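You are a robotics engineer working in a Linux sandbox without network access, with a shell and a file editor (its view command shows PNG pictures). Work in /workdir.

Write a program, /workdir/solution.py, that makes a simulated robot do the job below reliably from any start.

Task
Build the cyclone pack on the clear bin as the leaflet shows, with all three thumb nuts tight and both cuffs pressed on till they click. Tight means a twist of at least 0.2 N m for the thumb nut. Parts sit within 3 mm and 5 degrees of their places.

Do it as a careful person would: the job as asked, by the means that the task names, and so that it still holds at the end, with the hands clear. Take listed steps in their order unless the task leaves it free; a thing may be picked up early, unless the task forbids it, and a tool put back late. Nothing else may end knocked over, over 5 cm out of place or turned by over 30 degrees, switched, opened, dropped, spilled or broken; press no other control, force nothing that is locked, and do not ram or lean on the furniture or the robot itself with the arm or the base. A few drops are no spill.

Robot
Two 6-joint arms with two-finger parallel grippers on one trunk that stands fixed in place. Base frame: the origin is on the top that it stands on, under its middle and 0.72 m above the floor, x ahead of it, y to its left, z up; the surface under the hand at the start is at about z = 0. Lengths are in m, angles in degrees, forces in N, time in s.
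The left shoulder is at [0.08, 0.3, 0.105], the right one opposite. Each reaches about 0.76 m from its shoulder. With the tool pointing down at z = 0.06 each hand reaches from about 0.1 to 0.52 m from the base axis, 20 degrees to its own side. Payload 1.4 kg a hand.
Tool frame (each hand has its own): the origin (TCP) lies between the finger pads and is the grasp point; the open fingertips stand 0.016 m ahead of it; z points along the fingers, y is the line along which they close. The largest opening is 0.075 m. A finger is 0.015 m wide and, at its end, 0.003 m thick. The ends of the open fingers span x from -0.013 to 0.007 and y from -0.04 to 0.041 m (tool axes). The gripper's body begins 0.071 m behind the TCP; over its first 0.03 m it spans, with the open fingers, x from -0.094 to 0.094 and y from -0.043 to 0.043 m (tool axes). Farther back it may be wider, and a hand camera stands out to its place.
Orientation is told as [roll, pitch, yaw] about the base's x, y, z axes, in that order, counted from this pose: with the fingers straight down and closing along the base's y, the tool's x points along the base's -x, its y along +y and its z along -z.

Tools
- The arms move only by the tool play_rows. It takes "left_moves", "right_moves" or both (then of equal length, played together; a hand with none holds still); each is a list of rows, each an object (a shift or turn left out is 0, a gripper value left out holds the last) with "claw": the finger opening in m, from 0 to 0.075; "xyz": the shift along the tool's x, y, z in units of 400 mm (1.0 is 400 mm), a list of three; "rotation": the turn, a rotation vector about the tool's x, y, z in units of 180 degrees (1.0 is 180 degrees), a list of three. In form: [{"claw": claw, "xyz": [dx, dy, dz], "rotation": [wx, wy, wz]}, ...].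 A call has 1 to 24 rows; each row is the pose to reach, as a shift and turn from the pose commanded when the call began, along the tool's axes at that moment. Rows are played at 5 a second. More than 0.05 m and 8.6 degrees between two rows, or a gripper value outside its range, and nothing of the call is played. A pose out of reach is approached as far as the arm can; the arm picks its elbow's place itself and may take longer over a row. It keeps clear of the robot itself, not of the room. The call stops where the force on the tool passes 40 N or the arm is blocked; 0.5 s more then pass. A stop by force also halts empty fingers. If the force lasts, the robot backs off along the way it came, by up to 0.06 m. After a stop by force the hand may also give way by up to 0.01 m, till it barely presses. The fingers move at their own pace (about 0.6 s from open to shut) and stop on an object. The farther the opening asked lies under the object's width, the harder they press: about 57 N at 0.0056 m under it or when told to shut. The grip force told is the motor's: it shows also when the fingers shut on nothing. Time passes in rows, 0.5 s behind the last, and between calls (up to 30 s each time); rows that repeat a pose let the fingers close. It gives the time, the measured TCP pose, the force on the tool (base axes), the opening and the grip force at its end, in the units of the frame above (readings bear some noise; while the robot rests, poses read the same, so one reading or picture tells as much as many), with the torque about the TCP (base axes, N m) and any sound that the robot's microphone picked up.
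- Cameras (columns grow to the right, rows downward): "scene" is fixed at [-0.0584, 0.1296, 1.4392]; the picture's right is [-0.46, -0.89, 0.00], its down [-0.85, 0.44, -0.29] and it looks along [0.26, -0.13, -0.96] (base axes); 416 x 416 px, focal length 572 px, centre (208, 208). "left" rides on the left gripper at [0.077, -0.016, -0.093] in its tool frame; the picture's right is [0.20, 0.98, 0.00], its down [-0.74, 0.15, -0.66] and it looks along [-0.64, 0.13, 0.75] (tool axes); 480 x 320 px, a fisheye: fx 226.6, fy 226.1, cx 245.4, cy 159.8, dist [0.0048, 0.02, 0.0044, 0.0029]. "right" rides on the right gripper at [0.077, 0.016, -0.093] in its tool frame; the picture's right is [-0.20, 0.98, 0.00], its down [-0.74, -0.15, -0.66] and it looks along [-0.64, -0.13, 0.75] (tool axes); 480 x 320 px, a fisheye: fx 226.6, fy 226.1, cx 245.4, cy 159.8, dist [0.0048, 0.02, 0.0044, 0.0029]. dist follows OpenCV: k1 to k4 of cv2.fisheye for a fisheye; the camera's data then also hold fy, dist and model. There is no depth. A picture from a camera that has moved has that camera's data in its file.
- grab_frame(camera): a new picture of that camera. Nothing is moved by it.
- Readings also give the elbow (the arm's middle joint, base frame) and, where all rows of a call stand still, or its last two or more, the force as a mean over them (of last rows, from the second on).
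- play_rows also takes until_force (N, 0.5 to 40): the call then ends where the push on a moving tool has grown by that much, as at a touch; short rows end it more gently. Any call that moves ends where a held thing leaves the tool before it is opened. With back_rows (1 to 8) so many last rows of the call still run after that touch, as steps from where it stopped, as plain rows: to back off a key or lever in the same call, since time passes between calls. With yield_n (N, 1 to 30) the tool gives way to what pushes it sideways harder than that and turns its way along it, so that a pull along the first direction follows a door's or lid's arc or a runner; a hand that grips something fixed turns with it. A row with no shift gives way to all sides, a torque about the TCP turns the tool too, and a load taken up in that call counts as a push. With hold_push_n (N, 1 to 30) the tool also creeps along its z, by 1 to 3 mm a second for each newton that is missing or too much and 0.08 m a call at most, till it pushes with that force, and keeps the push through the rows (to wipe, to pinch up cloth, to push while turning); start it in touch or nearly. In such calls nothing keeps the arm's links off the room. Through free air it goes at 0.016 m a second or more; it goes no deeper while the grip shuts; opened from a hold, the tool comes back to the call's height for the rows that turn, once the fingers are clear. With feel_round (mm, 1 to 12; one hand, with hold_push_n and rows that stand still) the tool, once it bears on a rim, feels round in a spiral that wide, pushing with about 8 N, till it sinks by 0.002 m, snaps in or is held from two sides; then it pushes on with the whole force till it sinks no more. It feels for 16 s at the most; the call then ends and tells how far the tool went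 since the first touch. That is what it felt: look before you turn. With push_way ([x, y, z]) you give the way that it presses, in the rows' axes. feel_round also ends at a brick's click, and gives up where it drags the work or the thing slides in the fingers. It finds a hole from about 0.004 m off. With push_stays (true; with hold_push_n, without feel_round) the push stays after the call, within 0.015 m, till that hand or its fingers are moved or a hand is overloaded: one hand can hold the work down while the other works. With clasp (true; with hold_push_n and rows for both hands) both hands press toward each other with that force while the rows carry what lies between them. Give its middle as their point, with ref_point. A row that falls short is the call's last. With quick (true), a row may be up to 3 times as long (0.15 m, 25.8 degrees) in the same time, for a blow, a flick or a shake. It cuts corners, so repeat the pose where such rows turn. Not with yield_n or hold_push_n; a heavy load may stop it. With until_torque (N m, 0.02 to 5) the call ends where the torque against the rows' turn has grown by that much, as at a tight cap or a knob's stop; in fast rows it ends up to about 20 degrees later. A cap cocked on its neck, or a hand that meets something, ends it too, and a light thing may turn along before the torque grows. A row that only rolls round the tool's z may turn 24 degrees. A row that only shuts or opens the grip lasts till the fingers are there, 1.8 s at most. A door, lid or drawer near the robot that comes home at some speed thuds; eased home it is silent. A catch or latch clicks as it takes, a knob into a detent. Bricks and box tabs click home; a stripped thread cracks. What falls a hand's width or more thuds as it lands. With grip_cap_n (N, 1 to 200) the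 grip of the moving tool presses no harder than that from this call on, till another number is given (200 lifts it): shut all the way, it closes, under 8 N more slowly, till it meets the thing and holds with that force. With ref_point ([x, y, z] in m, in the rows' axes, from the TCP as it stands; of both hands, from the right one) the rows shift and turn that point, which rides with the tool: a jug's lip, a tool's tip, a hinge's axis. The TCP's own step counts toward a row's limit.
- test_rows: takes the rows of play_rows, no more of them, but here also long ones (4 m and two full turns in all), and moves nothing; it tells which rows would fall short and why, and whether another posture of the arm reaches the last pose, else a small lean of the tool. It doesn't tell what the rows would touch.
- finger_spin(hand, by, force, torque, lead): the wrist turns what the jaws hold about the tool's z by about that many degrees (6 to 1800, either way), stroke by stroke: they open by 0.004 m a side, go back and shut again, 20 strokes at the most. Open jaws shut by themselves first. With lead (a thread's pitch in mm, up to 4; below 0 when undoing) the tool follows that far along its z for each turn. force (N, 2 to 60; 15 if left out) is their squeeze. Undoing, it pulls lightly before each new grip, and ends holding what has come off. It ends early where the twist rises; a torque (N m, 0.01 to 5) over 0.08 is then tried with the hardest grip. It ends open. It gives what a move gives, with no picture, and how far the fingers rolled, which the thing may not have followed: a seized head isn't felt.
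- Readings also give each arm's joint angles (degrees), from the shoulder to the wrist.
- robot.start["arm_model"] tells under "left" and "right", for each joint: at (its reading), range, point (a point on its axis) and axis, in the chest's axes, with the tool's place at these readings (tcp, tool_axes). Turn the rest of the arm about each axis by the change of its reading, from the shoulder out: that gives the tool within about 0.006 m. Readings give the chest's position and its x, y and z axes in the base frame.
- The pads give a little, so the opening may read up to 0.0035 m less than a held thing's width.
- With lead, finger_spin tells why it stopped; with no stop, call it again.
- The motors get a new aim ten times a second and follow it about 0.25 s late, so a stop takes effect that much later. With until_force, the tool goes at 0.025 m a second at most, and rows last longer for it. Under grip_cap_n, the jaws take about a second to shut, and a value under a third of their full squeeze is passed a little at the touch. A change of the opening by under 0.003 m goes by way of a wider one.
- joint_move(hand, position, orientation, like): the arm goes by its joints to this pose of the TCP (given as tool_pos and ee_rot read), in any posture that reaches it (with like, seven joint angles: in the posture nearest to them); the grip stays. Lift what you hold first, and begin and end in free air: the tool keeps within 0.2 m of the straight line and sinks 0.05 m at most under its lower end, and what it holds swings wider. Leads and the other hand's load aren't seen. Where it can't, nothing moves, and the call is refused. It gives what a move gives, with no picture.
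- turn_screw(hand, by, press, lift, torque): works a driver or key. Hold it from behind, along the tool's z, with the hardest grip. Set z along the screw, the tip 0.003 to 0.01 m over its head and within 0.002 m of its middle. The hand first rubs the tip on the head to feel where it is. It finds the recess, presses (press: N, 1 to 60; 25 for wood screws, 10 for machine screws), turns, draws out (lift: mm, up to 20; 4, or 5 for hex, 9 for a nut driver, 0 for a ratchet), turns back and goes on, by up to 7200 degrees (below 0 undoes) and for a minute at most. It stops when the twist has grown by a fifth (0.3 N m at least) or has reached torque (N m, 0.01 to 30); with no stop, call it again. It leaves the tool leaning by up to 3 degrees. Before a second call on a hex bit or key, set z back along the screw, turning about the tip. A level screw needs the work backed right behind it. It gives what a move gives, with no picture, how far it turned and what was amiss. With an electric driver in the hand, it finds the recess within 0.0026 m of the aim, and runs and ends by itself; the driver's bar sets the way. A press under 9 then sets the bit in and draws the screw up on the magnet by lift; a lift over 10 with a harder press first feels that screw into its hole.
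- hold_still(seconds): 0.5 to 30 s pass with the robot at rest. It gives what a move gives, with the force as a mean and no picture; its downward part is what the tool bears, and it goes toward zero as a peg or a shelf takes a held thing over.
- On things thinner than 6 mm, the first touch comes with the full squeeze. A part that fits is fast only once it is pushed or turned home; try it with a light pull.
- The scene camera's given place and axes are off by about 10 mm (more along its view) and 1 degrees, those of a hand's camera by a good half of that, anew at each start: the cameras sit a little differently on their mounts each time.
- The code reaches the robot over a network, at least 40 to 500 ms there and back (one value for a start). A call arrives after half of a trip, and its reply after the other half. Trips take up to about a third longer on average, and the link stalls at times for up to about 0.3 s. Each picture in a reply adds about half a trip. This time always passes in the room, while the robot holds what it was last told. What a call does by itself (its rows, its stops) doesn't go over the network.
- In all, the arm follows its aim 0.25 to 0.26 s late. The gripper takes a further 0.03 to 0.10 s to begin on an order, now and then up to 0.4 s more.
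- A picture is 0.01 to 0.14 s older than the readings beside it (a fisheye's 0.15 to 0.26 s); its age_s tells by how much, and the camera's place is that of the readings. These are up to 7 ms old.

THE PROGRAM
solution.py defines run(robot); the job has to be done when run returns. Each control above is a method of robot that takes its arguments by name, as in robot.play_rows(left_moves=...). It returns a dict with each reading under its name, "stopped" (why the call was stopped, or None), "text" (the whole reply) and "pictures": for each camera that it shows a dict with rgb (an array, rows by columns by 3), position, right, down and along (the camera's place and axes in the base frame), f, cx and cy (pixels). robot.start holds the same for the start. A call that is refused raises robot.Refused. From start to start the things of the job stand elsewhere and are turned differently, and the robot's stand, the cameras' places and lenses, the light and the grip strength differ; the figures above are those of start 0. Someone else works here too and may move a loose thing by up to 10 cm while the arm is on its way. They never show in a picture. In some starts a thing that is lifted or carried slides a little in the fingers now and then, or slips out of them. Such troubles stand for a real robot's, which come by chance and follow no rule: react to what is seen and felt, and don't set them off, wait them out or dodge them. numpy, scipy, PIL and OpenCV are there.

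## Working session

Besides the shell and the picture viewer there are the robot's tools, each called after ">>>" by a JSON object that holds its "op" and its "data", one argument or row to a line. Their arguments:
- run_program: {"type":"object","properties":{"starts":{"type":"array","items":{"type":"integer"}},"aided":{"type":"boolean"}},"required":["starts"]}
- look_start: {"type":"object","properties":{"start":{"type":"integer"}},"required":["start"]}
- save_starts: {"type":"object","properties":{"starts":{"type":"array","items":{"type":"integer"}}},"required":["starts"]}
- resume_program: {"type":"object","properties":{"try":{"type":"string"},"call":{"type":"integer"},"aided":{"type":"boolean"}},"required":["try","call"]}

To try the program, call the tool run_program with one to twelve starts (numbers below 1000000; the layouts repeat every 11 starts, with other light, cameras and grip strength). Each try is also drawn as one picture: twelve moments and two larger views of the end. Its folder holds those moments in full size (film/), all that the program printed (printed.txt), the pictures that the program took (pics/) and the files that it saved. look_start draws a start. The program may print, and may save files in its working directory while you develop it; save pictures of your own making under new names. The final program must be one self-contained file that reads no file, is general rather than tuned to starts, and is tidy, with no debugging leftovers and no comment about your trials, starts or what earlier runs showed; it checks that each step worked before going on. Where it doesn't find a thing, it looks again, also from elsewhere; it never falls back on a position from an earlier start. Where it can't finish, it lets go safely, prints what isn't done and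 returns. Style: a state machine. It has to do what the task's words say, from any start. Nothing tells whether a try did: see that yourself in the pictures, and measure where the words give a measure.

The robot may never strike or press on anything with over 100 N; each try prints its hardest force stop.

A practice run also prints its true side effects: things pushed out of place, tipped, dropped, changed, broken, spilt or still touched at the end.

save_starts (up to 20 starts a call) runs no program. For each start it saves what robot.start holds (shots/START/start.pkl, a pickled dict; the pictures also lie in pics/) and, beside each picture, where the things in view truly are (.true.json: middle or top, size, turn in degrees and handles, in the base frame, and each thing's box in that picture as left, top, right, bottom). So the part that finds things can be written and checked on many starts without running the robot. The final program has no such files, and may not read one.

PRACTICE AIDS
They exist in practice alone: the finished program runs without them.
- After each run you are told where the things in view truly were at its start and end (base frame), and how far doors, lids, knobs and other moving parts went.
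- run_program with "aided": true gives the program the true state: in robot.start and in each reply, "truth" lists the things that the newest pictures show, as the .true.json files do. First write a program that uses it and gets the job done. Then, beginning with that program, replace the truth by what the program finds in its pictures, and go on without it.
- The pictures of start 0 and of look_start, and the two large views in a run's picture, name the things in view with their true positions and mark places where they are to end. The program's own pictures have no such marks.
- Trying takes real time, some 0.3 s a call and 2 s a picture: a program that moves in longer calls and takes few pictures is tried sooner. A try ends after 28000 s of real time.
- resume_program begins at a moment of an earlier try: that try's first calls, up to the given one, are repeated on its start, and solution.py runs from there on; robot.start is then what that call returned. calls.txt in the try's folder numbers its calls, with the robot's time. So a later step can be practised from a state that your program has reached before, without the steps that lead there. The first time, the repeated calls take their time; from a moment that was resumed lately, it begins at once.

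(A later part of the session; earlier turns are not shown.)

```bash
cd /workdir; cat src/g_job.py
```

```text
# ---------------------------------------------------------------- the job

OPEN = 0.075
THREAD_PITCH = 1.0 * MM
TIGHT_TWIST = 0.45
MOST_SETBACKS = 14


class Job:
    """The state machine. Each state is a method that returns the next state."""

    def __init__(self, robot):
        self.rig, self.room = Rig(robot), Room()
        self.arms = list(self.rig.arms.values())
        self.todo = [(kind, spot) for kind, spots in LEAFLET_STEPS for spot in spots]
        self.setbacks, self.searches = 0, 0
        self.views, self.clues, self.sample_view = [], [], {}
        self.arm = self.thing = self.spot = self.transfer = self.held = self.seat = self.swing = None

    def run(self):
        state = self.survey
        while state:
            state = state()

    # ------------------------------------------------------------ helpers

    def setback(self, text, state):
        """Goes on with state, unless the present step has gone wrong too often."""
        print(f"Setback: {text}.")
        self.setbacks += 1
        return state if self.setbacks <= MOST_SETBACKS else self.give_up

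    def obstacles(self, arm, but=None):
        return np.vstack([self.room.obstacles(but), arm.other().bulk(PARK)])

    def seat_of(self, kind, spot):
        return self.room.of(BIN)[0].T @ pose([spot[0] * MM, spot[1] * MM, kind.seat])

    def park(self, arm):
        return np.abs(arm.q - PARK).max() < 0.1 or self.go(arm, PARK)

    def go(self, arm, q, claw=None, then=()):
        """Takes the arm to the joint angles q, if the way is free and the robot could go on to then."""
        if q is not PARK and not self.park(arm.other()):
            return False
        carrying = arm is self.arm and self.held is not None
        body = hand_spheres(arm.hand, max(arm.opening, claw or 0))
        if carrying:
            body = np.vstack([body, balls(apply(self.held, self.thing.kind.skin))])
        obstacles = self.obstacles(arm, self.thing if carrying else None)
        route = plan_route(arm, arm.q, q, body, obstacles)
        if route is None or not arm.allows([*route, *then], claw):
            halves = [plan_route(arm, a, b, body, obstacles) for a, b in ((arm.q, SURVEY[15]), (SURVEY[15], q))]
            route = halves[0] + halves[1] if all(halves) else None
            if route is None or not arm.allows([*route, *then], claw):
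                return False
        return arm.travel(route, claw, 0.7 if carrying else 1.0)

    def pack_shift(self, view, bodies):
        """How the pack lies in this view against where it is expected."""
        pack = [(thing.kind.shape, thing.T) for thing in self.room.things
                if thing is not self.thing and (thing.fitted or thing.kind is BIN)]
        middle = shifted(self.room.of(BIN)[0].T, UP * 0.12)
        return fit_shapes(pack, [view], [MM, MM, 0.5 * MM, 0.002, 0.002, 0.003], middle, bodies).T

    def check_held(self):
        """Looks how the part sits in the fingers; returns the view."""
        view = self.arm.look()
        body, across = [(self.thing.kind.shape, view.tool @ self.held)], view.tool[:3, 1]
        ahead = np.cross(across, UP) / norm(across[:2])
        frame = pose(apply(view.tool, PAD), np.c_[ahead, across, np.cross(ahead, across)])
        fit = fit_shapes(body, [view], [0.7 * MM, 0.3 * MM, 0.7 * MM, 0.006, 0.03, 0.02], frame)
        slid = max((fit_shapes(body, [view], [3 * MM, 0.3 * MM, 6 * MM, 0.01, 0.1, 0.1], frame, reach=6,
                               start=[0, 0, -z * MM, 0, 0, 0]) for z in (0, 3, 6, 10)), key=lambda fit: fit.quality)
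        self.held = inverse(view.tool) @ (slid if slid.quality > fit.quality + 0.06 else fit).T @ body[0][1]
        return view

    def height(self):
        """How far the held part is above the pose where it is to go."""
        return (self.arm.pose() @ self.held)[2, 3] - self.seat[2, 3]

    def lose(self, thing, where):
        self.room.things.remove(thing)
        self.clues.append(where)
        self.views, self.searches = [], 0

    def clicked(self):
        news = [sound for sound in self.rig.sounds if "snap" in sound or "pop" in sound]
        return bool(news) and news[-1].rfind("snap") > news[-1].rfind("pop")

    # ------------------------------------------------------------ finding things

    def survey(self):
        """Looks over the table with both hands, calibrates the arms and finds the things."""
        for arm in self.arms:
            self.views.append(arm.look())
            arm.travel([PARK], OPEN)
        for arm in self.arms:
            for q in SURVEY:
                arm.travel([q])
                self.views.append(arm.look())
            arm.travel([PARK])
        mounts = {}
        for arm in self.arms:
            own = [view for view in self.views if view.hand == arm.hand]
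            mounts[arm.hand], self.sample_view[arm] = gauge_mount(own), own[-1]
        if None in mounts.values():
            return self.setback("the fingers do not show clearly", self.survey)
        adjustment = Adjustment(self.views, mounts)
        if not adjustment.match_features():
            return self.setback("the views do not fit together", self.survey)
        for arm in self.arms:
            arm.chain.white = table_colour([view for view in self.views if view.hand == arm.hand])
        for reach in (4, 3):
            if self.room.missing():
                self.room.take_stock(self.views)
            adjustment.match_things(self.room.things, reach)
        for thing in self.room.things:
            thing.T[2, 3] = 0
        self.room.add_fixtures(adjustment.sure_spots())
        return self.search if self.room.missing() else self.choose

    def search(self):
        """Looks for what is missing: first round where it last was, then where the table has been seen least."""
        points, bodies = self.room.free_points(), self.room.bodies()
        need = np.prod([np.ones(len(points))] + [1 - 0.5 * sight_of(view, points, bodies) for view in self.views], 0)
        arms = self.arms
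        if self.clues and self.searches < 2:
            away = np.min([np.linalg.norm(points[:, :2] - clue[:2], axis=1) for clue in self.clues], 0)
            need *= away < (0.13, 0.25)[self.searches]
            arms = [arm for arm in arms if any(clue[1] * SIDE[arm.hand] >= 0 for clue in self.clues)]
        self.searches += 1
        fresh = []
        for arm in arms:
            for q in plan_looks(arm, self.sample_view[arm], points, need, self.room, 6, self.searches):
                if self.go(arm, q, OPEN):
                    fresh.append(arm.look())
        self.views += fresh
        before = self.room.loose()
        self.room.take_stock(fresh)
        self.clues += [thing.T[:3, 3] for thing in before if thing not in self.room.things]
        if self.room.missing() and self.searches < 4:
            return self.search
        self.clues = []
        return self.choose

    # ------------------------------------------------------------ moving a part

    def choose(self):
        """Picks the part, the hand and the grip for the leaflet's next step."""
        if not self.todo:
            return self.finish
        kind = self.todo[0][0]
        things = [thing for thing in self.room.loose() if thing.kind is kind]
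        if not things or not self.room.of(BIN):
            self.views, self.searches = [], 2
            self.setbacks += 4
            return self.setback(f"the {BIN.name if things else kind.name} is not to be seen", self.search)
        spots = [spot for each, spot in self.todo if each is kind]
        places = [self.places_for(things[0], self.seat_of(kind, spot), rise_for(kind)) for spot in spots]
        picks = [self.picks_for(thing) for thing in things]
        ways = [[pair_up(thing, pick, place) for place in places] for thing, pick in zip(things, picks)]
        costs = np.array([[found[0].cost if found else 20.0 for found in row] for row in ways])
        pairs = sorted(zip(*linear_sum_assignment(costs)), key=lambda pair: costs[pair] + 10 * (costs[pair] > 3.5)
                       - 2 * (ways[pair[0]][pair[1]][0].place.cost if costs[pair] < 3.5 else 0))
        for i, j in pairs:
            self.spot = None
            relays = self.relays(things[i], picks[i], places[j]) if costs[i, j] > 3.5 else []
            if relays and relays[0].cost + 1 < costs[i, j] and self.approach(relays):
                return self.pick
            self.spot = spots[j]
            if self.approach(ways[i][j]):
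                return self.pick
        self.spot = None
        for i, j in pairs:
            if self.approach(self.relays(things[i], picks[i], places[j])) or self.approach(self.clearings(things[i])):
                return self.pick
        print(f"There is no way to bring the {kind.name} to its place.")
        return self.give_up

    def picks_for(self, thing):
        return {arm: plan_picks(arm, thing, self.obstacles(arm, thing)) for arm in self.arms}

    def places_for(self, thing, goal, rise):
        return {arm: plan_places(arm, thing.kind, goal, rise, self.obstacles(arm, thing)) for arm in self.arms}

    def relays(self, thing, picks, places=None):
        """Transfers to free spots of the table; their cost includes that of going on from there to the places."""
        kind, found = thing.kind, []
        goals = [pose([x, y, 0]) for x in np.arange(0.16, 0.52, 0.04) for y in np.arange(-0.32, 0.33, 0.04)]
        spaces = [min(0.045, self.room.space_for(kind, goal)) for goal in goals]
        ranks = [norm(goal[:3, 3] - thing.T[:3, 3]) - 10 * space for goal, space in zip(goals, spaces)]
        order = [k for k in np.argsort(ranks) if spaces[k] > 0.012] if any(picks.values()) else []
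        for count, k in enumerate(order[:40]):
            if len(found) >= 6 and count >= 8:
                break
            transfers = pair_up(thing, picks, self.places_for(thing, goals[k], 0.03))[:2]
            if transfers:
                there = copy.copy(thing)
                there.T = goals[k]
                again = {arm: plan_picks(arm, there, self.obstacles(arm, thing)) for arm in self.arms}
                onward = pair_up(there, again, places or again)
                for transfer in transfers * bool(onward):
                    transfer.cost += onward[0].cost
                    found.append(transfer)
        return sorted(found, key=lambda transfer: transfer.cost)

    def clearings(self, thing):
        """Transfers that take one of a thing's near neighbours out of the way."""
        gaps = {other: clearance(balls(apply(thing.T, thing.kind.skin)), other.bulk())
                for other in self.room.loose() if other is not thing}
        for other in sorted(gaps, key=gaps.get):
            found = self.relays(other, self.picks_for(other)) if gaps[other] < 0.05 else []
            if found:
                return found
        return []

    def approach(self, transfers):
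        """Brings a hand over the part for the first of the transfers that it can get to."""
        for self.transfer in transfers[:12]:
            self.arm, self.thing, pick = self.transfer.arm, self.transfer.thing, self.transfer.pick
            if self.go(self.arm, pick.path[0], pick.opening, pick.path[1:]):
                return True
        return False

    def pick(self):
        """Checks that the part and its neighbours are still in their places, grips it and lifts it."""
        arm, thing, transfer = self.arm, self.thing, self.transfer
        view = arm.look()
        T, quality = self.room.fit(thing.kind, thing.T, [view], thing, (3 * MM, 3 * MM, 0.3 * MM), 6)
        gone = self.room.doubtful(view, thing) if self.setbacks < 3 else []
        if quality is not None and quality < 0.25:
            gone.append(thing)
        if gone:
            for each in gone:
                self.lose(each, each.T[:3, 3])
            return self.setback(f"the {gone[-1].kind.name} is not where it was", self.search)
        thing.T, moved = T, norm(T[:3, 3] - thing.T[:3, 3])
        if moved > 3 * MM:
            return self.setback(f"the {thing.kind.name} has shifted", self.choose)
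        goal = thing.T @ transfer.grasp
        arm.glide(shifted(goal, UP * 8 * MM), 0.008)
        arm.glide(goal, 0.002)
        arm.settle(goal, (0.8 * MM, 1.2 * MM, 0.02))
        if norm(gap(arm.pose(), goal)[:3]) < 3 * MM:
            arm.grip(0.0)
        if not arm.holds(thing.kind):
            arm.grip(transfer.pick.opening)
            arm.glide(shifted(goal, UP * transfer.pick.rise), 0.008)
            self.lose(thing, thing.T[:3, 3])
            return self.setback(f"the fingers did not get hold of the {thing.kind.name}", self.search)
        self.held = inverse(arm.pose()) @ thing.T
        self.held[1, 3] -= apply(self.held, UP * (thing.kind.tips + 8 * MM))[1]
        if transfer.pick.aside.any():
            arm.glide(shifted(goal, transfer.pick.aside + UP * 4 * MM), 0.003)
            arm.settle(shifted(goal, transfer.pick.aside + UP * 4 * MM), (1.2 * MM, 3 * MM, 0.05), 2)
        if arm.holds(thing.kind):
            arm.glide(shifted(goal, transfer.pick.aside + UP * (transfer.pick.rise + 3 * MM)), 0.006)
        return self.carry

    def carry(self):
        """Takes the part to just above its place."""
        arm, place = self.arm, self.transfer.place
        if arm.holds(self.thing.kind):
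            self.check_held()
            top = arm.chain.solve(shifted(self.transfer.goal, UP * place.rise) @ inverse(self.held), 1.0)
            if self.go(arm, place.path[0] if top is None else top) and arm.holds(self.thing.kind):
                self.seat = self.transfer.goal
                return self.insert if self.spot else self.set_down
        if not arm.holds(self.thing.kind):
            return self.dropped
        return self.setback(f"the way is barred for the {self.thing.kind.name}", self.carry)

    def dropped(self):
        """The part has left the fingers."""
        where, self.held = self.arm.pose()[:3, 3], None
        self.arm.shift(UP * 0.03)
        self.lose(self.thing, where)
        return self.setback(f"the {self.thing.kind.name} slipped out of the fingers", self.search)

    def set_down(self):
        """Stands the part on the table, to be gripped anew."""
        arm, thing = self.arm, self.thing
        above = shifted(self.seat, UP * 6 * MM)
        arm.glide(above @ inverse(self.held), 0.006)
        if arm.holds(thing.kind):
            self.check_held()
            arm.settle(above @ inverse(self.held), (2 * MM, 2.5 * MM, 0.01))
            self.lower(self.seat)
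        if not arm.holds(thing.kind):
            return self.dropped
        thing.T = shifted(self.seat, ((arm.pose() @ self.held)[:3, 3] - self.seat[:3, 3]) * [1, 1, 0])
        arm.grip(self.transfer.place.opening)
        self.held = None
        arm.glide(shifted(arm.pose(), UP * max(0.03, self.transfer.pick.rise)), 0.006)
        self.setbacks += 1
        print(f"Set the {thing.kind.name} down at a handier spot.")
        return self.choose if self.setbacks <= MOST_SETBACKS else self.give_up

    def insert(self):
        """Lines the part up over its guides and lowers it; where it sticks, tries again a little aside."""
        arm, kind = self.arm, self.thing.kind
        hover = kind.entry - kind.seat + 5 * MM
        self.rig.sounds.clear()
        for x, y in [(0, 0), (0, 0), *ring(4, 1.2 * MM), *ring(4, 2.2 * MM, 45)]:
            arm.glide(shifted(self.seat, UP * hover) @ inverse(self.held), 0.006)
            if not arm.holds(kind):
                return self.dropped
            view = self.check_held()
            self.seat = self.pack_shift(view, [(kind.shape, view.tool @ self.held)]) @ self.transfer.goal
            aim = shifted(self.seat, [x, y, 0])
            arm.settle(shifted(aim, UP * hover) @ inverse(self.held), (0.5 * MM, 2.5 * MM, 0.007), 5)
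            self.lower(aim)
            if arm.holds(kind) and kind.proud + 2 * MM < self.height() < kind.entry - kind.seat - 3 * MM:
                arm.press(12)
                arm.press(0)
            if not arm.holds(kind):
                return self.dropped
            if self.height() < kind.proud + 2.2 * MM:
                return self.click if kind in (INLET_CUFF, OUTLET_CUFF) else self.release
            print(f"The {kind.name} sticks {self.height() / MM:.0f} mm above its seat.")
            hover = min(hover + 2 * MM, self.height() + 7 * MM)
        return self.give_up

    def lower(self, aim):
        """Lowers the held part towards the pose aim until it rests, and leaves it unloaded."""
        arm, stalls = self.arm, 0
        while stalls < 2 and arm.holds(self.thing.kind) and self.height() > -6 * MM:
            before = self.height()
            step = 0.5 * gap(arm.pose(), aim @ inverse(self.held)) * (not stalls)
            step[2] = -np.clip(before + 3 * MM, 5 * MM, 7 * MM)
            arm.play(arm.line(step, 0.003))
            stalls = stalls + 1 if before - self.height() < -0.3 * step[2] else 0
        arm.glide(shifted(arm.pose(), -UP * MM), 0.005)

    def click(self):
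        """Presses a cuff on until it is heard to snap."""
        for force in (6, 12, 18, 25, 32):
            if not self.clicked() and self.arm.holds(self.thing.kind):
                self.arm.press(force)
        self.arm.press(0)
        if self.clicked():
            return self.release
        return self.setback(f"the {self.thing.kind.name} does not click", self.insert)

    def release(self):
        """Lets go of the seated part and checks that it stays."""
        arm, thing, kind = self.arm, self.thing, self.thing.kind
        arm.grip(self.transfer.place.opening)
        self.held = None
        thing.T, thing.fitted = self.transfer.goal, True
        arm.glide(shifted(arm.pose(), UP * self.transfer.place.rise), 0.008)
        view = arm.look()
        T = self.pack_shift(view, [(kind.shape, thing.T)]) @ shifted(thing.T, UP * kind.proud * (kind is NUT))
        fit_shapes([(kind.shape, T)], [view], [MM, MM, 3 * MM, 0.03, 0.03, 0.02], T, self.room.bodies(thing))
        return self.screw if kind is NUT else self.tick_off

    def tick_off(self):
        print(f"Done: {self.thing.kind.name}.")
        self.todo.remove((self.thing.kind, self.spot))
        self.setbacks = 0
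        return self.choose

    # ------------------------------------------------------------ the thumb nuts

    def nut_pose(self, heading):
        """The tool's pose for a grip on the nut that is being turned."""
        return pose(self.seat[:3, 3] + UP * MM) @ grasp_pose(NUT, heading, self.swing.tilt)

    def sweep(self, start, end, row, drop=0.0, **options):
        """Turns the hand about the nut's axis."""
        chain = self.arm.chain
        path = [chain.solve(shifted(self.nut_pose(heading), -UP * drop), -1.0)
                for heading in np.linspace(start, end, 2 + int(abs(end - start) / row))[1:]]
        commands = [chain.forward(q) for q in path if q is not None]
        self.arm.play(commands + commands[-1:], **options)

    def grip_nut(self):
        """Brings the hand down round the nut, at the start of its swing, and shuts it."""
        goal = self.nut_pose(self.swing.start)
        self.arm.get_in_step()
        if norm(gap(self.arm.pose(), goal)[:3]) > 6 * MM:
            self.arm.glide(goal, 0.004)
        self.arm.settle(goal, (1.5 * MM, 1.5 * MM, 0.05), 3)
        self.arm.grip(0.0)
        return self.arm.holds(NUT)

    def leave_nut(self):
        self.arm.grip(self.swing.reach.opening)
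        self.arm.shift(UP * self.swing.reach.rise, 0.008)

    def screw(self):
        """Runs the nut down its stud, stroke by stroke, until the twist rises."""
        centre = self.thing.T[:3, 3]
        swings = [swing for arm in self.arms for swing in plan_swings(arm, centre, self.obstacles(arm, self.thing))]
        for self.swing in sorted(swings, key=lambda swing: -swing.worth):
            self.arm, reach = self.swing.arm, self.swing.reach
            if self.go(self.arm, reach.path[0], reach.opening, reach.path[1:]):
                break
        else:
            return self.give_up
        arm, start, end = self.arm, self.swing.start, self.swing.end
        foot = self.pack_shift(arm.look(), [(NUT.shape, self.thing.T)]) @ self.thing.T
        for turned in np.arange(0, 10 * 360, start - end):
            self.seat = shifted(foot, UP * max(0.0, NUT.proud - THREAD_PITCH * turned / 360))
            if not self.grip_nut():
                self.leave_nut()
                return self.setback("the fingers did not get hold of the nut on its stud", self.screw)
            fresh = turned < 250
            self.sweep(start, end, 4 if fresh else 7.5, (5 if fresh else 1) * MM, until_torque=0.35)
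            if arm.stopped:
                self.leave_nut()
                self.seat = foot
                return self.tighten
            arm.grip(reach.opening)
            self.sweep(end, start, 7.5)
        self.leave_nut()
        return self.setback("the nut turns without getting tight", self.screw)

    def tighten(self):
        """Turns the nut on in small steps until its twist is well above what counts as tight."""
        arm, start = self.arm, self.swing.start
        if not self.go(arm, self.swing.reach.path[0]):
            return self.setback("the hand cannot get back to the nut", self.screw)
        view = arm.look()
        T = self.pack_shift(view, [(NUT.shape, self.thing.T)]) @ self.thing.T
        fit_shapes([(NUT.shape, T)], [view], [0.5 * MM, 0.5 * MM, 3 * MM, 0, 0, 0], T, self.room.bodies(self.thing))
        twist = 0.0
        if self.grip_nut():
            for heading in np.arange(start, start - 36, -3):
                self.sweep(heading, heading - 3, 2)
                twist = max(twist, arm.moment[2])
                if twist > TIGHT_TWIST:
                    break
        self.leave_nut()
        if twist > 0.75 * TIGHT_TWIST:
            print(f"The nut took a twist of {twist:.2f} N m.")
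            return self.tick_off
        return self.setback("the nut is not tight yet", self.screw)

    # ------------------------------------------------------------ the end

    def finish(self):
        for arm in self.arms:
            self.park(arm)
        print("The cyclone pack is built.")

    def give_up(self):
        """Puts down what is held, takes the hands away and tells what is left."""
        for arm in self.arms:
            self.park(arm)
        print("Not done: " + ", ".join(kind.name for kind, _ in self.todo) + ".")


def run(robot):
    Job(robot).run()
```

```bash
cd /workdir; cat src/a_base.py src/e_arm.py
```

```text
"""Builds the cyclone pack on the clear bin with two arms and their hand cameras."""
import copy
import math
import time

import cv2
import numpy as np
import scipy.sparse as sparse
from scipy.optimize import linear_sum_assignment
from scipy.spatial import ConvexHull
from scipy.spatial.transform import Rotation

cv2.setNumThreads(1)

HANDS = ("left", "right")
SIDE = {"left": 1, "right": -1}
JOINTS = [0, 1, 3, 4, 5, 6]
TOOL_DOWN = np.diag([-1.0, 1.0, -1.0])
UP = np.array([0.0, 0.0, 1.0])
MM = 0.001


# ---------------------------------------------------------------- geometry

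def norm(v):
    return math.sqrt(float(np.dot(v, v)))


def wrap(degrees):
    return (degrees + 180.0) % 360.0 - 180.0


def turn(vector):
    """Rotation matrix of a rotation vector."""
    angle = norm(vector)
    if angle < 1e-12:
        return np.eye(3)
    x, y, z = np.asarray(vector) / angle
    c, s = math.cos(angle), math.sin(angle)
    d = 1 - c
    return np.array([[c + x * x * d, x * y * d - z * s, x * z * d + y * s],
                     [x * y * d + z * s, c + y * y * d, y * z * d - x * s],
                     [x * z * d - y * s, y * z * d + x * s, c + z * z * d]])


def turn_vector(R):
    """Rotation vector of a rotation matrix."""
    v = 0.5 * np.array([R[2, 1] - R[1, 2], R[0, 2] - R[2, 0], R[1, 0] - R[0, 1]])
    s, c = norm(v), 0.5 * (R[0, 0] + R[1, 1] + R[2, 2] - 1)
    if c < -0.9:
        return Rotation.from_matrix(R).as_rotvec()
    return v if s < 1e-9 else v * (math.atan2(s, c) / s)


def yaw_turn(degrees):
    return turn(UP * math.radians(degrees))


def pose(position=(0, 0, 0), R=None):
    T = np.eye(4)
    T[:3, 3] = position
    if R is not None:
        T[:3, :3] = R
    return T


def inverse(T):
    return pose(-T[:3, :3].T @ T[:3, 3], T[:3, :3].T)


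def apply(T, points):
    return np.asarray(points) @ T[:3, :3].T + T[:3, 3]


def shifted(T, shift):
    return pose(T[:3, 3] + shift, T[:3, :3])


def nudged(T, step):
    """T moved by step[:3] and turned about its own origin by step[3:] (outer axes)."""
    return pose(T[:3, 3] + step[:3], turn(step[3:]) @ T[:3, :3])


def gap(A, B):
    """The step that nudges A onto B."""
    return np.concatenate([B[:3, 3] - A[:3, 3], turn_vector(B[:3, :3] @ A[:3, :3].T)])


def yaw_of(T):
    return math.degrees(math.atan2(T[1, 0] - T[0, 1], T[0, 0] + T[1, 1]))


def lean_of(T):
    return math.degrees(math.acos(min(1.0, max(-1.0, T[2, 2]))))


def tool_axes(heading, tilt):
    """Fingers leaning by tilt towards heading, closing along a level line."""
    return yaw_turn(heading) @ turn([0, -math.radians(tilt), 0]) @ TOOL_DOWN


def read_pose(reply, hand):
    R = Rotation.from_euler("xyz", reply[hand + "_ee_rot"], degrees=True).as_matrix()
    return pose(reply[hand + "_tool_pos"], R @ TOOL_DOWN)


def read_joints(reply, hand):
    return np.radians(np.array(reply[hand + "_joint angles"], float)[JOINTS])


def cross_rows(a, b):
    return a[..., [1, 2, 0]] * b[..., [2, 0, 1]] - a[..., [2, 0, 1]] * b[..., [1, 2, 0]]


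def angle_about(axis, a, b):
    """The turn about axis that takes the direction a nearest to b."""
    return math.atan2(axis @ cross_rows(a, b), a @ b - (a @ axis) * (b @ axis))


# ---------------------------------------------------------------- arm model

class Chain:
    """Kinematics of one arm and the errors between its readings and its true pose."""

    OFFSETS, MOUNT, SAG = slice(0, 6), slice(6, 12), slice(12, 16)
    LENS, BASE, LINKS = slice(16, 20), slice(20, 26), slice(26, 41)
    ERROR_MEAN = np.r_[np.radians([0, 0.2, -0.6, 0, 0, 0]), np.zeros(6), np.radians([0.05, 0.12, 0.27, 0.66]),
                       0.35, 0.2, -0.6, 0, 0, 0, -2 * MM, np.radians([0, -0.9, 0]), np.zeros(15)]
    ERROR_SPREAD = np.r_[np.radians([1, 1, 1.5, 3, 3, 4]), [7 * MM] * 3, np.radians([0.5] * 3),
                         np.radians([0.03, 0.07, 0.12, 0.3]), 0.4, 0.4, 0.6, 0.6,
                         6 * MM, 6 * MM, 3 * MM, np.radians([0.6, 0.6, 0.3]), [0.6 * MM] * 15]
    PLAY = np.radians([0.11, 0.02, 0.02, 0.02, 0.06, 0.03])

    def __init__(self, model, chest):
        self.zero = np.radians(np.array(model["at"])[JOINTS])
        self.limits = np.radians(np.array(model["range"])[JOINTS])
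        self.points = np.array(model["point"])[JOINTS] + chest
        axes = np.array(model["axis"])[JOINTS]
        self.axes = axes / np.linalg.norm(axes, axis=1)[:, None]
        R = Rotation.from_matrix(np.array(model["tool_axes"]).T).as_matrix()
        self.tool = pose(np.array(model["tcp"]) + chest, R)
        self.errors, self.white = self.ERROR_MEAN.copy(), np.full(3, 180.0)

    def frames(self, q, flawed=False):
        """Tool pose, a point on and the direction of each joint axis, and each link's turn."""
        R, t = np.eye(3), np.zeros(3)
        if flawed:
            base, links = self.errors[self.BASE], self.errors[self.LINKS].reshape(5, 3)
            R = turn(base[3:])
            t = self.points[0] + base[:3] - R @ self.points[0]
        points, axes, turns = np.empty((6, 3)), np.empty((6, 3)), []
        for i in range(6):
            points[i] = R @ self.points[i] + t
            axes[i] = R @ self.axes[i]
            Q = turn(axes[i] * (q[i] - self.zero[i]))
            R, t = Q @ R, Q @ (t - points[i]) + points[i]
            turns.append(R)
            if flawed and i < 5:
                t = t + R @ links[i]
        return pose(t, R) @ self.tool, points, axes, turns

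    def forward(self, q):
        """The pose of the tool as the robot reads and commands it."""
        return self.frames(q)[0]

    def true_angles(self, q, drift):
        """drift tells, from -1 to 1, on which side of its play each joint lies."""
        angles = q + self.errors[self.OFFSETS] - self.PLAY * drift
        angles[1:5] += self.errors[self.SAG] * self.weight_torque(q)[1:5]
        return angles

    def true_pose(self, q, drift=0.0):
        return self.frames(self.true_angles(q, drift), True)[0]

    def mount(self):
        error = self.errors[self.MOUNT]
        return pose(error[:3], turn(error[3:]))

    def error_slopes(self, q, camera):
        """How the camera's pose (6) and lens (4) change with each of the errors."""
        _, pivots, axes, turns = self.frames(self.true_angles(q, 0.0), True)
        eye, slopes = camera[:3, 3], np.zeros((10, len(self.errors)))
        joints = np.vstack([cross_rows(axes, eye - pivots).T, axes.T])
        slopes[:6, self.OFFSETS] = joints
        slopes[:6, self.MOUNT] = np.kron(np.eye(2), camera[:3, :3])
        slopes[:6, self.SAG] = joints[:, 1:5] * self.weight_torque(q)[1:5]
        slopes[6:, self.LENS] = np.eye(4)
        slopes[:6, self.BASE] = np.eye(6)
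        slopes[:3, self.BASE][:, 3:] = cross_rows(np.eye(3), eye - pivots[0]).T
        slopes[:3, self.LINKS] = np.hstack(turns[:5])
        return slopes

    def weight_torque(self, q):
        """Torque of the arm's own weight on each joint."""
        T, p, axes, _ = self.frames(q)
        centres = [(p[1] + p[2]) / 2, (p[2] + p[3]) / 2, (p[3] + p[4]) / 2, p[5],
                   apply(T, [-0.04, 0, -0.09])]
        torque = np.zeros(6)
        for link, (mass, centre) in enumerate(zip((1.2, 0.9, 0.4, 0.4, 0.6), centres)):
            lever = centre - p[:link + 2]
            a = axes[:link + 2]
            torque[:link + 2] += 9.81 * mass * (a[:, 1] * lever[:, 0] - a[:, 0] * lever[:, 1])
        return torque

    def jacobian(self, q, flawed=False):
        T, points, axes, _ = self.frames(q, flawed)
        return T, np.vstack([cross_rows(axes, T[:3, 3] - points).T, axes.T])

    def guess(self, T):
        """Joint angles for T in closed form, good to a degree or two, and whatever their limits."""
        p, axes = self.points, self.axes
        wrist = p[4] + axes[4] * ((p[5] - p[4]) @ axes[4])
        motion = T @ inverse(self.tool)
        swing = angle_about(axes[0], wrist - p[0], apply(motion, wrist) - p[0])
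        motion = pose(p[0], turn(-swing * axes[0])) @ pose(-p[0]) @ motion
        last = motion[:3, :3] @ axes[5]
        pitch = angle_about(axes[1], axes[4], cross_rows(axes[1], last))
        R = turn(pitch * axes[1])
        bend = angle_about(axes[4], axes[5], R.T @ last)
        roll = turn_vector((R @ turn(bend * axes[4])).T @ motion[:3, :3]) @ axes[5]
        span = apply(motion, wrist) - R @ (wrist - p[3]) - p[1]
        upper, fore = p[2] - p[1], p[3] - p[2]
        a, b, c = norm(upper), norm(fore), norm(span)
        elbow = math.acos(min(1.0, max(-1.0, (c * c - a * a - b * b) / (2 * a * b))))
        elbow -= angle_about(axes[1], upper, fore)
        shoulder = angle_about(axes[1], upper + turn(elbow * axes[1]) @ fore, span)
        q = self.zero + [swing, shoulder, elbow, pitch - shoulder - elbow, bend, roll]
        return (q - self.errors[self.OFFSETS] + math.pi) % (2 * math.pi) - math.pi

    def solve(self, T, margin=3.0):
        """Joint readings at which the tool truly is at T, or None."""
        low = self.limits[:, 0] + math.radians(margin)
        high = self.limits[:, 1] - math.radians(margin)
        low[2] = max(low[2], math.radians(14))
        q = self.guess(T)
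        for step in range(6):
            slack = 0.0 if step > 1 else 0.1
            if (q < low - slack).any() or (q > high + slack).any():
                return None
            now, J = self.jacobian(self.true_angles(q, 0.0), True)
            error = gap(now, T)
            if step > 1 and norm(error) < 5e-5:
                return q
            q = q + J.T @ np.linalg.solve(J @ J.T + 1e-7 * np.eye(6), error)
        return None

    def fine_angles(self, q, T):
        """The joint readings q made finer by the reading T of the tool's pose."""
        now, J = self.jacobian(q)
        weight = np.r_[[12.0] * 3, [1.0] * 3]
        J = J * weight[:, None]
        return q + np.linalg.solve(J.T @ J + np.eye(6), J.T @ (gap(now, T) * weight))


# ---------------------------------------------------------------- cameras

def hull_planes(corners):
    """Faces of the convex body with these corners (mm)."""
    return np.unique(ConvexHull(np.array(corners) * MM).equations.round(7), axis=0)


def finger_piece(*levels):
    return hull_planes([(x, y, z) for z, back, thick in levels for x in (7, back) for y in (0, thick)])


FINGER_HULLS = [finger_piece((16, -5, 2.8), (9, -10.5, 3.9), (-11.8, -29, 7.4)),
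                finger_piece((-11.8, -29, 7.4), (-45, -59, 21.4), (-58, -72, 25))]
PALM_HULL = hull_planes([(x, y, z) for x in (-94, 8) for y in (-50, 50) for z in (-54, -130)])


class View:
    """A hand camera's picture with its calibrated pose."""

    def __init__(self, picture, hand, chain, q, drift, opening, other_arm):
        self.rgb = np.asarray(picture["rgb"])
        self.hand, self.chain, self.q, self.drift, self.opening = hand, chain, q, drift, opening
        axes = np.c_[picture["right"], picture["down"], picture["along"]]
        read = pose(picture["position"], Rotation.from_matrix(axes).as_matrix())
        self.on_tool = inverse(chain.forward(q)) @ read
        self.told = np.array([picture["f"], picture["fy"], picture["cx"], picture["cy"]], float)
        self.dist = np.array(picture["dist"], float)
        self.other_arm, self.gradient = other_arm, None
        self.recalibrate()

    def recalibrate(self):
        self.tool = self.chain.true_pose(self.q, self.drift)
        self.T = self.tool @ self.on_tool @ self.chain.mount()
        self.lens = self.told + self.chain.errors[Chain.LENS]

    def taken_from(self, q, other_arm):
        """The view, without a picture, that the same camera would have at the joint angles q."""
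        view = copy.copy(self)
        view.q, view.drift, view.opening, view.other_arm = q, 0.0, 0.075, other_arm
        view.rgb = view.gradient = None
        view.recalibrate()
        return view

    def inside(self, pixels):
        u, v = pixels[..., 0], pixels[..., 1]
        return (u > 3) & (u < 476) & (v > 3) & (v < 316) & (np.hypot(u - 245, v - 160) < 245)

    def behind_hand(self, points, margin=1.2 * MM):
        """Whether the camera's own hand hides each point."""
        back = inverse(self.tool)
        eye = apply(back, self.T[:3, 3])
        way = apply(back, points) - eye
        pieces = [(PALM_HULL, np.ones(3), 0.0)]
        pieces += [(planes, np.array([1, side, 1]), self.opening / 2) for planes in FINGER_HULLS for side in (-1, 1)]
        hidden = np.zeros(len(points), bool)
        for planes, mirror, out in pieces:
            rate = (way * mirror) @ planes[:, :3].T + 1e-12
            share = (margin - planes[:, 3] - planes[:, :3] @ (eye * mirror - [0, out, 0])) / rate
            enter = np.where(rate < 0, share, 0).max(1)
            hidden |= enter < np.where(rate > 0, share, 1).min(1, initial=1)
        return hidden

    def behind_other_arm(self, points):
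        way = points - self.T[:3, 3]
        length = np.linalg.norm(way, axis=1)[:, None]
        centres = self.other_arm[:, :3] - self.T[:3, 3]
        along = np.clip((way / length) @ centres.T, 0, length)
        return ((centres ** 2).sum(1) - 2 * along * ((way / length) @ centres.T) + along ** 2
                < self.other_arm[:, 3] ** 2).any(1)

    def shows(self, points, margin=1.2 * MM):
        """Whether each point is in the picture and not behind the robot."""
        shown = self.inside(self.project(points))
        shown[shown] = ~(self.behind_hand(points[shown], margin) | self.behind_other_arm(points[shown]))
        return shown

    def sees(self, point, within):
        """Whether the point is near and roughly ahead of the camera."""
        way = point - self.T[:3, 3]
        return norm(way) < within and way @ self.T[:3, 2] > 0.4 * norm(way)

    def free_pixels(self):
        """Mask of the pixels that show the room."""
        pixels = np.dstack(np.meshgrid(np.arange(120), np.arange(80))).reshape(-1, 2) * 4 + 1.5
        free = self.inside(pixels) & ~self.behind_hand(self.T[:3, 3] + self.rays(pixels), 3 * MM)
        return np.kron(free.reshape(80, 120), np.ones((4, 4))).astype(np.uint8)

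    def slopes(self):
        """Colour gradients along x and y, on a scale that does not depend on the light."""
        if self.gradient is None:
            light = cv2.GaussianBlur((self.rgb.astype(np.float32) / 180) ** 2.2, (0, 0), 0.6)
            around = cv2.blur(cv2.blur(light.mean(2), (15, 15)), (15, 15)) + 0.03
            self.gradient = np.dstack([cv2.Scharr(light, -1, 1, 0), cv2.Scharr(light, -1, 0, 1)])
            self.gradient *= (2.6 * around ** -0.8)[..., None]
        return self.gradient

    def bend(self, angle):
        k, a = self.dist, angle * angle
        return angle * (1 + a * (k[0] + a * (k[1] + a * (k[2] + a * k[3]))))

    def pixels_of(self, X):
        """Pixels of points given in the camera's frame."""
        r = np.hypot(X[..., 0], X[..., 1]) + 1e-12
        scale = self.bend(np.arctan2(r, X[..., 2])) / r
        return X[..., :2] * scale[..., None] * self.lens[:2] + self.lens[2:]

    def project(self, points):
        return self.pixels_of((np.asarray(points) - self.T[:3, 3]) @ self.T[:3, :3])

    def bearings(self, pixels):
        """Unit rays of pixels in the camera's frame."""
        xy = (np.asarray(pixels, float) - self.lens[2:]) / self.lens[:2]
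        r = np.hypot(xy[..., 0], xy[..., 1]) + 1e-12
        table = np.linspace(0, 1.5, 600)
        angle = np.interp(r, self.bend(table), table)
        return np.concatenate([xy * (np.sin(angle) / r)[..., None], np.cos(angle)[..., None]], -1)

    def rays(self, pixels):
        return self.bearings(pixels) @ self.T[:3, :3].T

    def on_plane(self, pixels, height):
        ray = self.rays(pixels)
        return self.T[:3, 3] + ray * ((height - self.T[2, 3]) / ray[..., 2])[..., None]


# ---------------------------------------------------------------- the hand's body

def finger_spheres():
    """One finger in the tool frame, with y counted outwards from its pad."""
    spheres = []
    for z in (14.5, 11, 7, 2.5, -3, -9, -16, -24, -33, -44, -56):
        radius = np.interp(-z, [-16, 12, 45, 60], [3, 7.6, 22, 25]) / 2
        back = np.interp(-z, [-16, -8, 40, 60], [-6, -12, -55, -75]) + radius
        front = 7 - radius
        count = 2 + int((front - back) / max(4.5, 1.5 * radius))
        spheres += [(x, radius, z, radius) for x in np.linspace(back, front, count)]
    return np.array(spheres + [(-88, 14, -60, 12)]) * MM


FINGER = finger_spheres()
PALM = np.array([(x, y, -79, 13) for x in (-82, -56, -30, -4) for y in (-32, -11, 11, 32)]
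                + [(-44, 0, -112, 44), (-44, 0, -150, 40)]) * MM
CAMERA = np.array([(85, -18, -102, 20), (57, -12, -104, 10), (35, -8, -110, 10), (15, -4, -116, 10)]) * MM
HAND_OUTLINE = np.array([(-44, 0, -130, 50), (-44, 0, -70, 65), (-10, 30, -15, 32), (-10, -30, -15, 32),
                         (75, 0, -102, 40)]) * MM


def hand_spheres(hand, opening):
    finger = FINGER + [0, opening / 2, 0, 0]
    return np.vstack([finger, finger * [1, -1, 1, 1], PALM, CAMERA * [1, SIDE[hand], 1, 1]])


def placed_spheres(T, spheres):
    return np.c_[apply(T, spheres[:, :3]), spheres[:, 3]]


# ---------------------------------------------------------------- moving an arm

class Arm:
    """One arm: what it reads, what it was told, and moves in true coordinates."""

    STIFFNESS = np.array([80.0, 80.0, 80.0, 10.0, 10.0, 10.0])

    def __init__(self, rig, hand):
        start = rig.robot.start
        self.rig, self.hand = rig, hand
        self.chain = Chain(start["arm_model"][hand], np.array(start["chest position"]))
        self.q = read_joints(start, hand)
        self.drift = np.zeros(6)
        self.read(start)
        self.command = self.chain.forward(self.q)
        self.claw, self.stopped, self.in_step, self.pushing = self.opening, False, False, 0.0

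    def read(self, reply):
        self.follow(self.chain.fine_angles(read_joints(reply, self.hand), read_pose(reply, self.hand)))
        self.opening = reply[self.hand + "_opening"]
        self.force = np.array(reply[self.hand + "_force"])
        self.moment = np.array(reply[self.hand + "_moment"])

    def follow(self, q):
        self.drift = np.clip(self.drift + (q - self.q) / Chain.PLAY, -1, 1)
        self.q = q

    def pose(self):
        """Where the tool truly is."""
        return self.chain.true_pose(self.q, self.drift)

    def rows(self, commands, claw=None):
        """Rows for play_rows that lead through the commanded poses."""
        rows, back = [], inverse(self.command)
        for T in commands:
            step = back @ T
            rows.append({"xyz": (step[:3, 3] / 0.4).tolist(),
                         "rotation": (turn_vector(step[:3, :3]) / math.pi).tolist()})
            if claw is not None:
                rows[-1]["claw"] = float(np.clip(claw, 0, 0.075))
        return rows

    def play(self, commands, claw=None, **options):
        """Plays the commanded poses."""
        self.claw = self.claw if claw is None else claw
        for first in range(0, len(commands), 24):
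            chunk = commands[first:first + 24]
            reply = self.rig.call("play_rows", **{self.hand + "_moves": self.rows(chunk, claw)}, **options)
            self.command = chunk[-1]
            self.stopped = bool(reply["stopped"]) or "out of reach" in reply["text"]
            if self.stopped:
                self.command, self.in_step, self.pushing = self.chain.forward(self.q), False, 0.0
                return

    def get_in_step(self):
        """Makes the robot's commanded pose a known one again, as it is lost at each stop."""
        if not self.in_step:
            self.command = self.chain.forward(self.q)
            angles = Rotation.from_matrix(self.command[:3, :3] @ TOOL_DOWN).as_euler("xyz", degrees=True)
            try:
                self.rig.call("joint_move", hand=self.hand, position=self.command[:3, 3].tolist(),
                              orientation=angles.tolist(), like=np.insert(np.degrees(self.q), 2, 0).tolist())
                self.in_step = True
            except self.rig.robot.Refused:
                pass

    def along(self, path, pace=1.0):
        """Commanded poses, a row apart, that follow a path of joint angles and ease in and out."""
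        fine = [path[0]]
        for a, b in zip(path, path[1:]):
            count = 1 + int(np.abs(b - a).max() / 0.04)
            fine += [a + (b - a) * k / count for k in range(1, count + 1)]
        poses = [self.chain.forward(q) for q in fine]
        steps = [gap(A, B) for A, B in zip(poses, poses[1:])]
        length = np.cumsum([0] + [max(norm(s[:3]) / 0.04, norm(s[3:]) / 0.13, 1e-9) for s in steps]) / pace
        count = int(length[-1]) + 3
        speed = np.minimum(1.0, 0.4 * np.minimum(np.arange(count) + 1, count - np.arange(count)))
        marks = np.cumsum(speed) / speed.sum() * length[-1]
        return [self.chain.forward(np.array([np.interp(m, length, joint) for joint in np.array(fine).T]))
                for m in marks]

    def allows(self, path, claw=None):
        """Whether the robot itself finds nothing against a path of joint angles from here."""
        self.get_in_step()
        path = [self.q, *path]
        spans = np.array([np.abs(b - a).max() for a, b in zip(path, path[1:])]) + 1e-6
        counts = 1 + (spans / spans.sum() * (24 - len(spans))).astype(int)
        poses = [self.chain.forward(a + (b - a) * k / count)
                 for a, b, count in zip(path, path[1:], counts) for k in range(1, count + 1)]
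        return "fall short" not in self.rig.call("test_rows", **{self.hand + "_moves": self.rows(poses, claw)})["text"]

    def travel(self, path, claw=None, pace=1.0):
        """Follows a path of joint angles; returns whether nothing stopped it."""
        self.get_in_step()
        commands = self.along([self.q, *path], pace)
        self.play(self.line(gap(self.command, commands[0]), 0.04) + commands[1:] + commands[-1:] * 2, claw)
        return not self.stopped

    def line(self, step, row=0.01):
        """Commanded poses that go on by step (shift and turn) from the present command."""
        count = 1 + int(max(norm(step[:3]) / row, norm(step[3:]) / max(0.01, min(0.13, 8 * row))))
        return [nudged(self.command, step * k / count) for k in range(1, count + 1)]

    def shift(self, shift, row=0.01, **options):
        self.play(self.line(np.r_[shift, 0, 0, 0], row), **options)

    def glide(self, T, row=0.01, **options):
        """Goes straight to the true pose T, as far as the joints' friction lets it."""
        aim = self.chain.forward(self.q) @ inverse(self.chain.true_pose(self.q)) @ T
        self.play(self.line(gap(self.command, aim), row), **options)

    def settle(self, T, within, tries=4):
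        """Nudges the tool until its point is within (level, upright, turn) of T."""
        for _ in range(tries + 1):
            miss = gap(self.pose(), T)
            if norm(miss[:2]) < within[0] and abs(miss[2]) < within[1] and norm(miss[3:]) < within[2]:
                return True
            if _ < tries:
                commands = self.line(0.8 * miss, min(0.005, max(1e-4, 0.51 * norm(miss[:3]))))
                self.play(commands + commands[-1:])
        return False

    def grip(self, claw):
        self.play([self.command] * 3, claw)

    def press(self, force):
        """Pushes down on what the tool rests on, with the joints led so that the tool keeps its pose."""
        torque = self.chain.jacobian(self.q)[1][:3].T @ (-UP * (force - self.pushing))
        step = gap(self.chain.forward(self.q), self.chain.forward(self.q + torque / self.STIFFNESS))
        commands = self.line(step, 0.005)
        self.pushing = force
        self.play(commands + commands[-1:] * 2)

    def holds(self, kind):
        return self.claw == 0 and abs(self.opening - kind.width + MM) < 4 * MM

    def look(self):
        time.sleep(0.25)
        picture, other = self.rig.call("grab_frame", camera=self.hand)["pictures"][self.hand], self.other()
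        return View(picture, self.hand, self.chain, self.q, self.drift, self.opening, other.outline(other.q))

    def other(self):
        return self.rig.arms[HANDS[self.hand == "left"]]

    def outline(self, q):
        """A few spheres that cover the arm."""
        T, points, _, _ = self.chain.frames(q, True)
        upper = [(*(points[1] + (points[2] - points[1]) * share), 0.055) for share in (-0.25, 0, 0.25, 0.5, 0.75)]
        return np.vstack([upper, self.link_spheres(q), placed_spheres(T, HAND_OUTLINE)])

    def link_spheres(self, q):
        _, points, _, _ = self.chain.frames(q, True)
        centres = [points[2] + (points[3] - points[2]) * share for share in (0, 0.25, 0.5, 0.75, 1)]
        return np.c_[centres + [points[4], points[5]], [0.05, 0.04, 0.04, 0.04, 0.045, 0.042, 0.042]]

    def bulk(self, q):
        """Blocks that enclose the arm."""
        return blocks(*[(x, y, 0, r, z - r, z + r) for x, y, z, r in self.outline(q)])


class Rig:
    """The robot with its two arms."""

    def __init__(self, robot):
        self.robot, self.sounds = robot, []
        self.arms = {hand: Arm(self, hand) for hand in HANDS}

    def call(self, name, **arguments):
        reply = getattr(self.robot, name)(**arguments)
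        if "left_tool_pos" in reply:
            for arm in self.arms.values():
                arm.read(reply)
        self.sounds += [line for line in reply["text"].splitlines() if line.startswith("heard")]
        return reply
```

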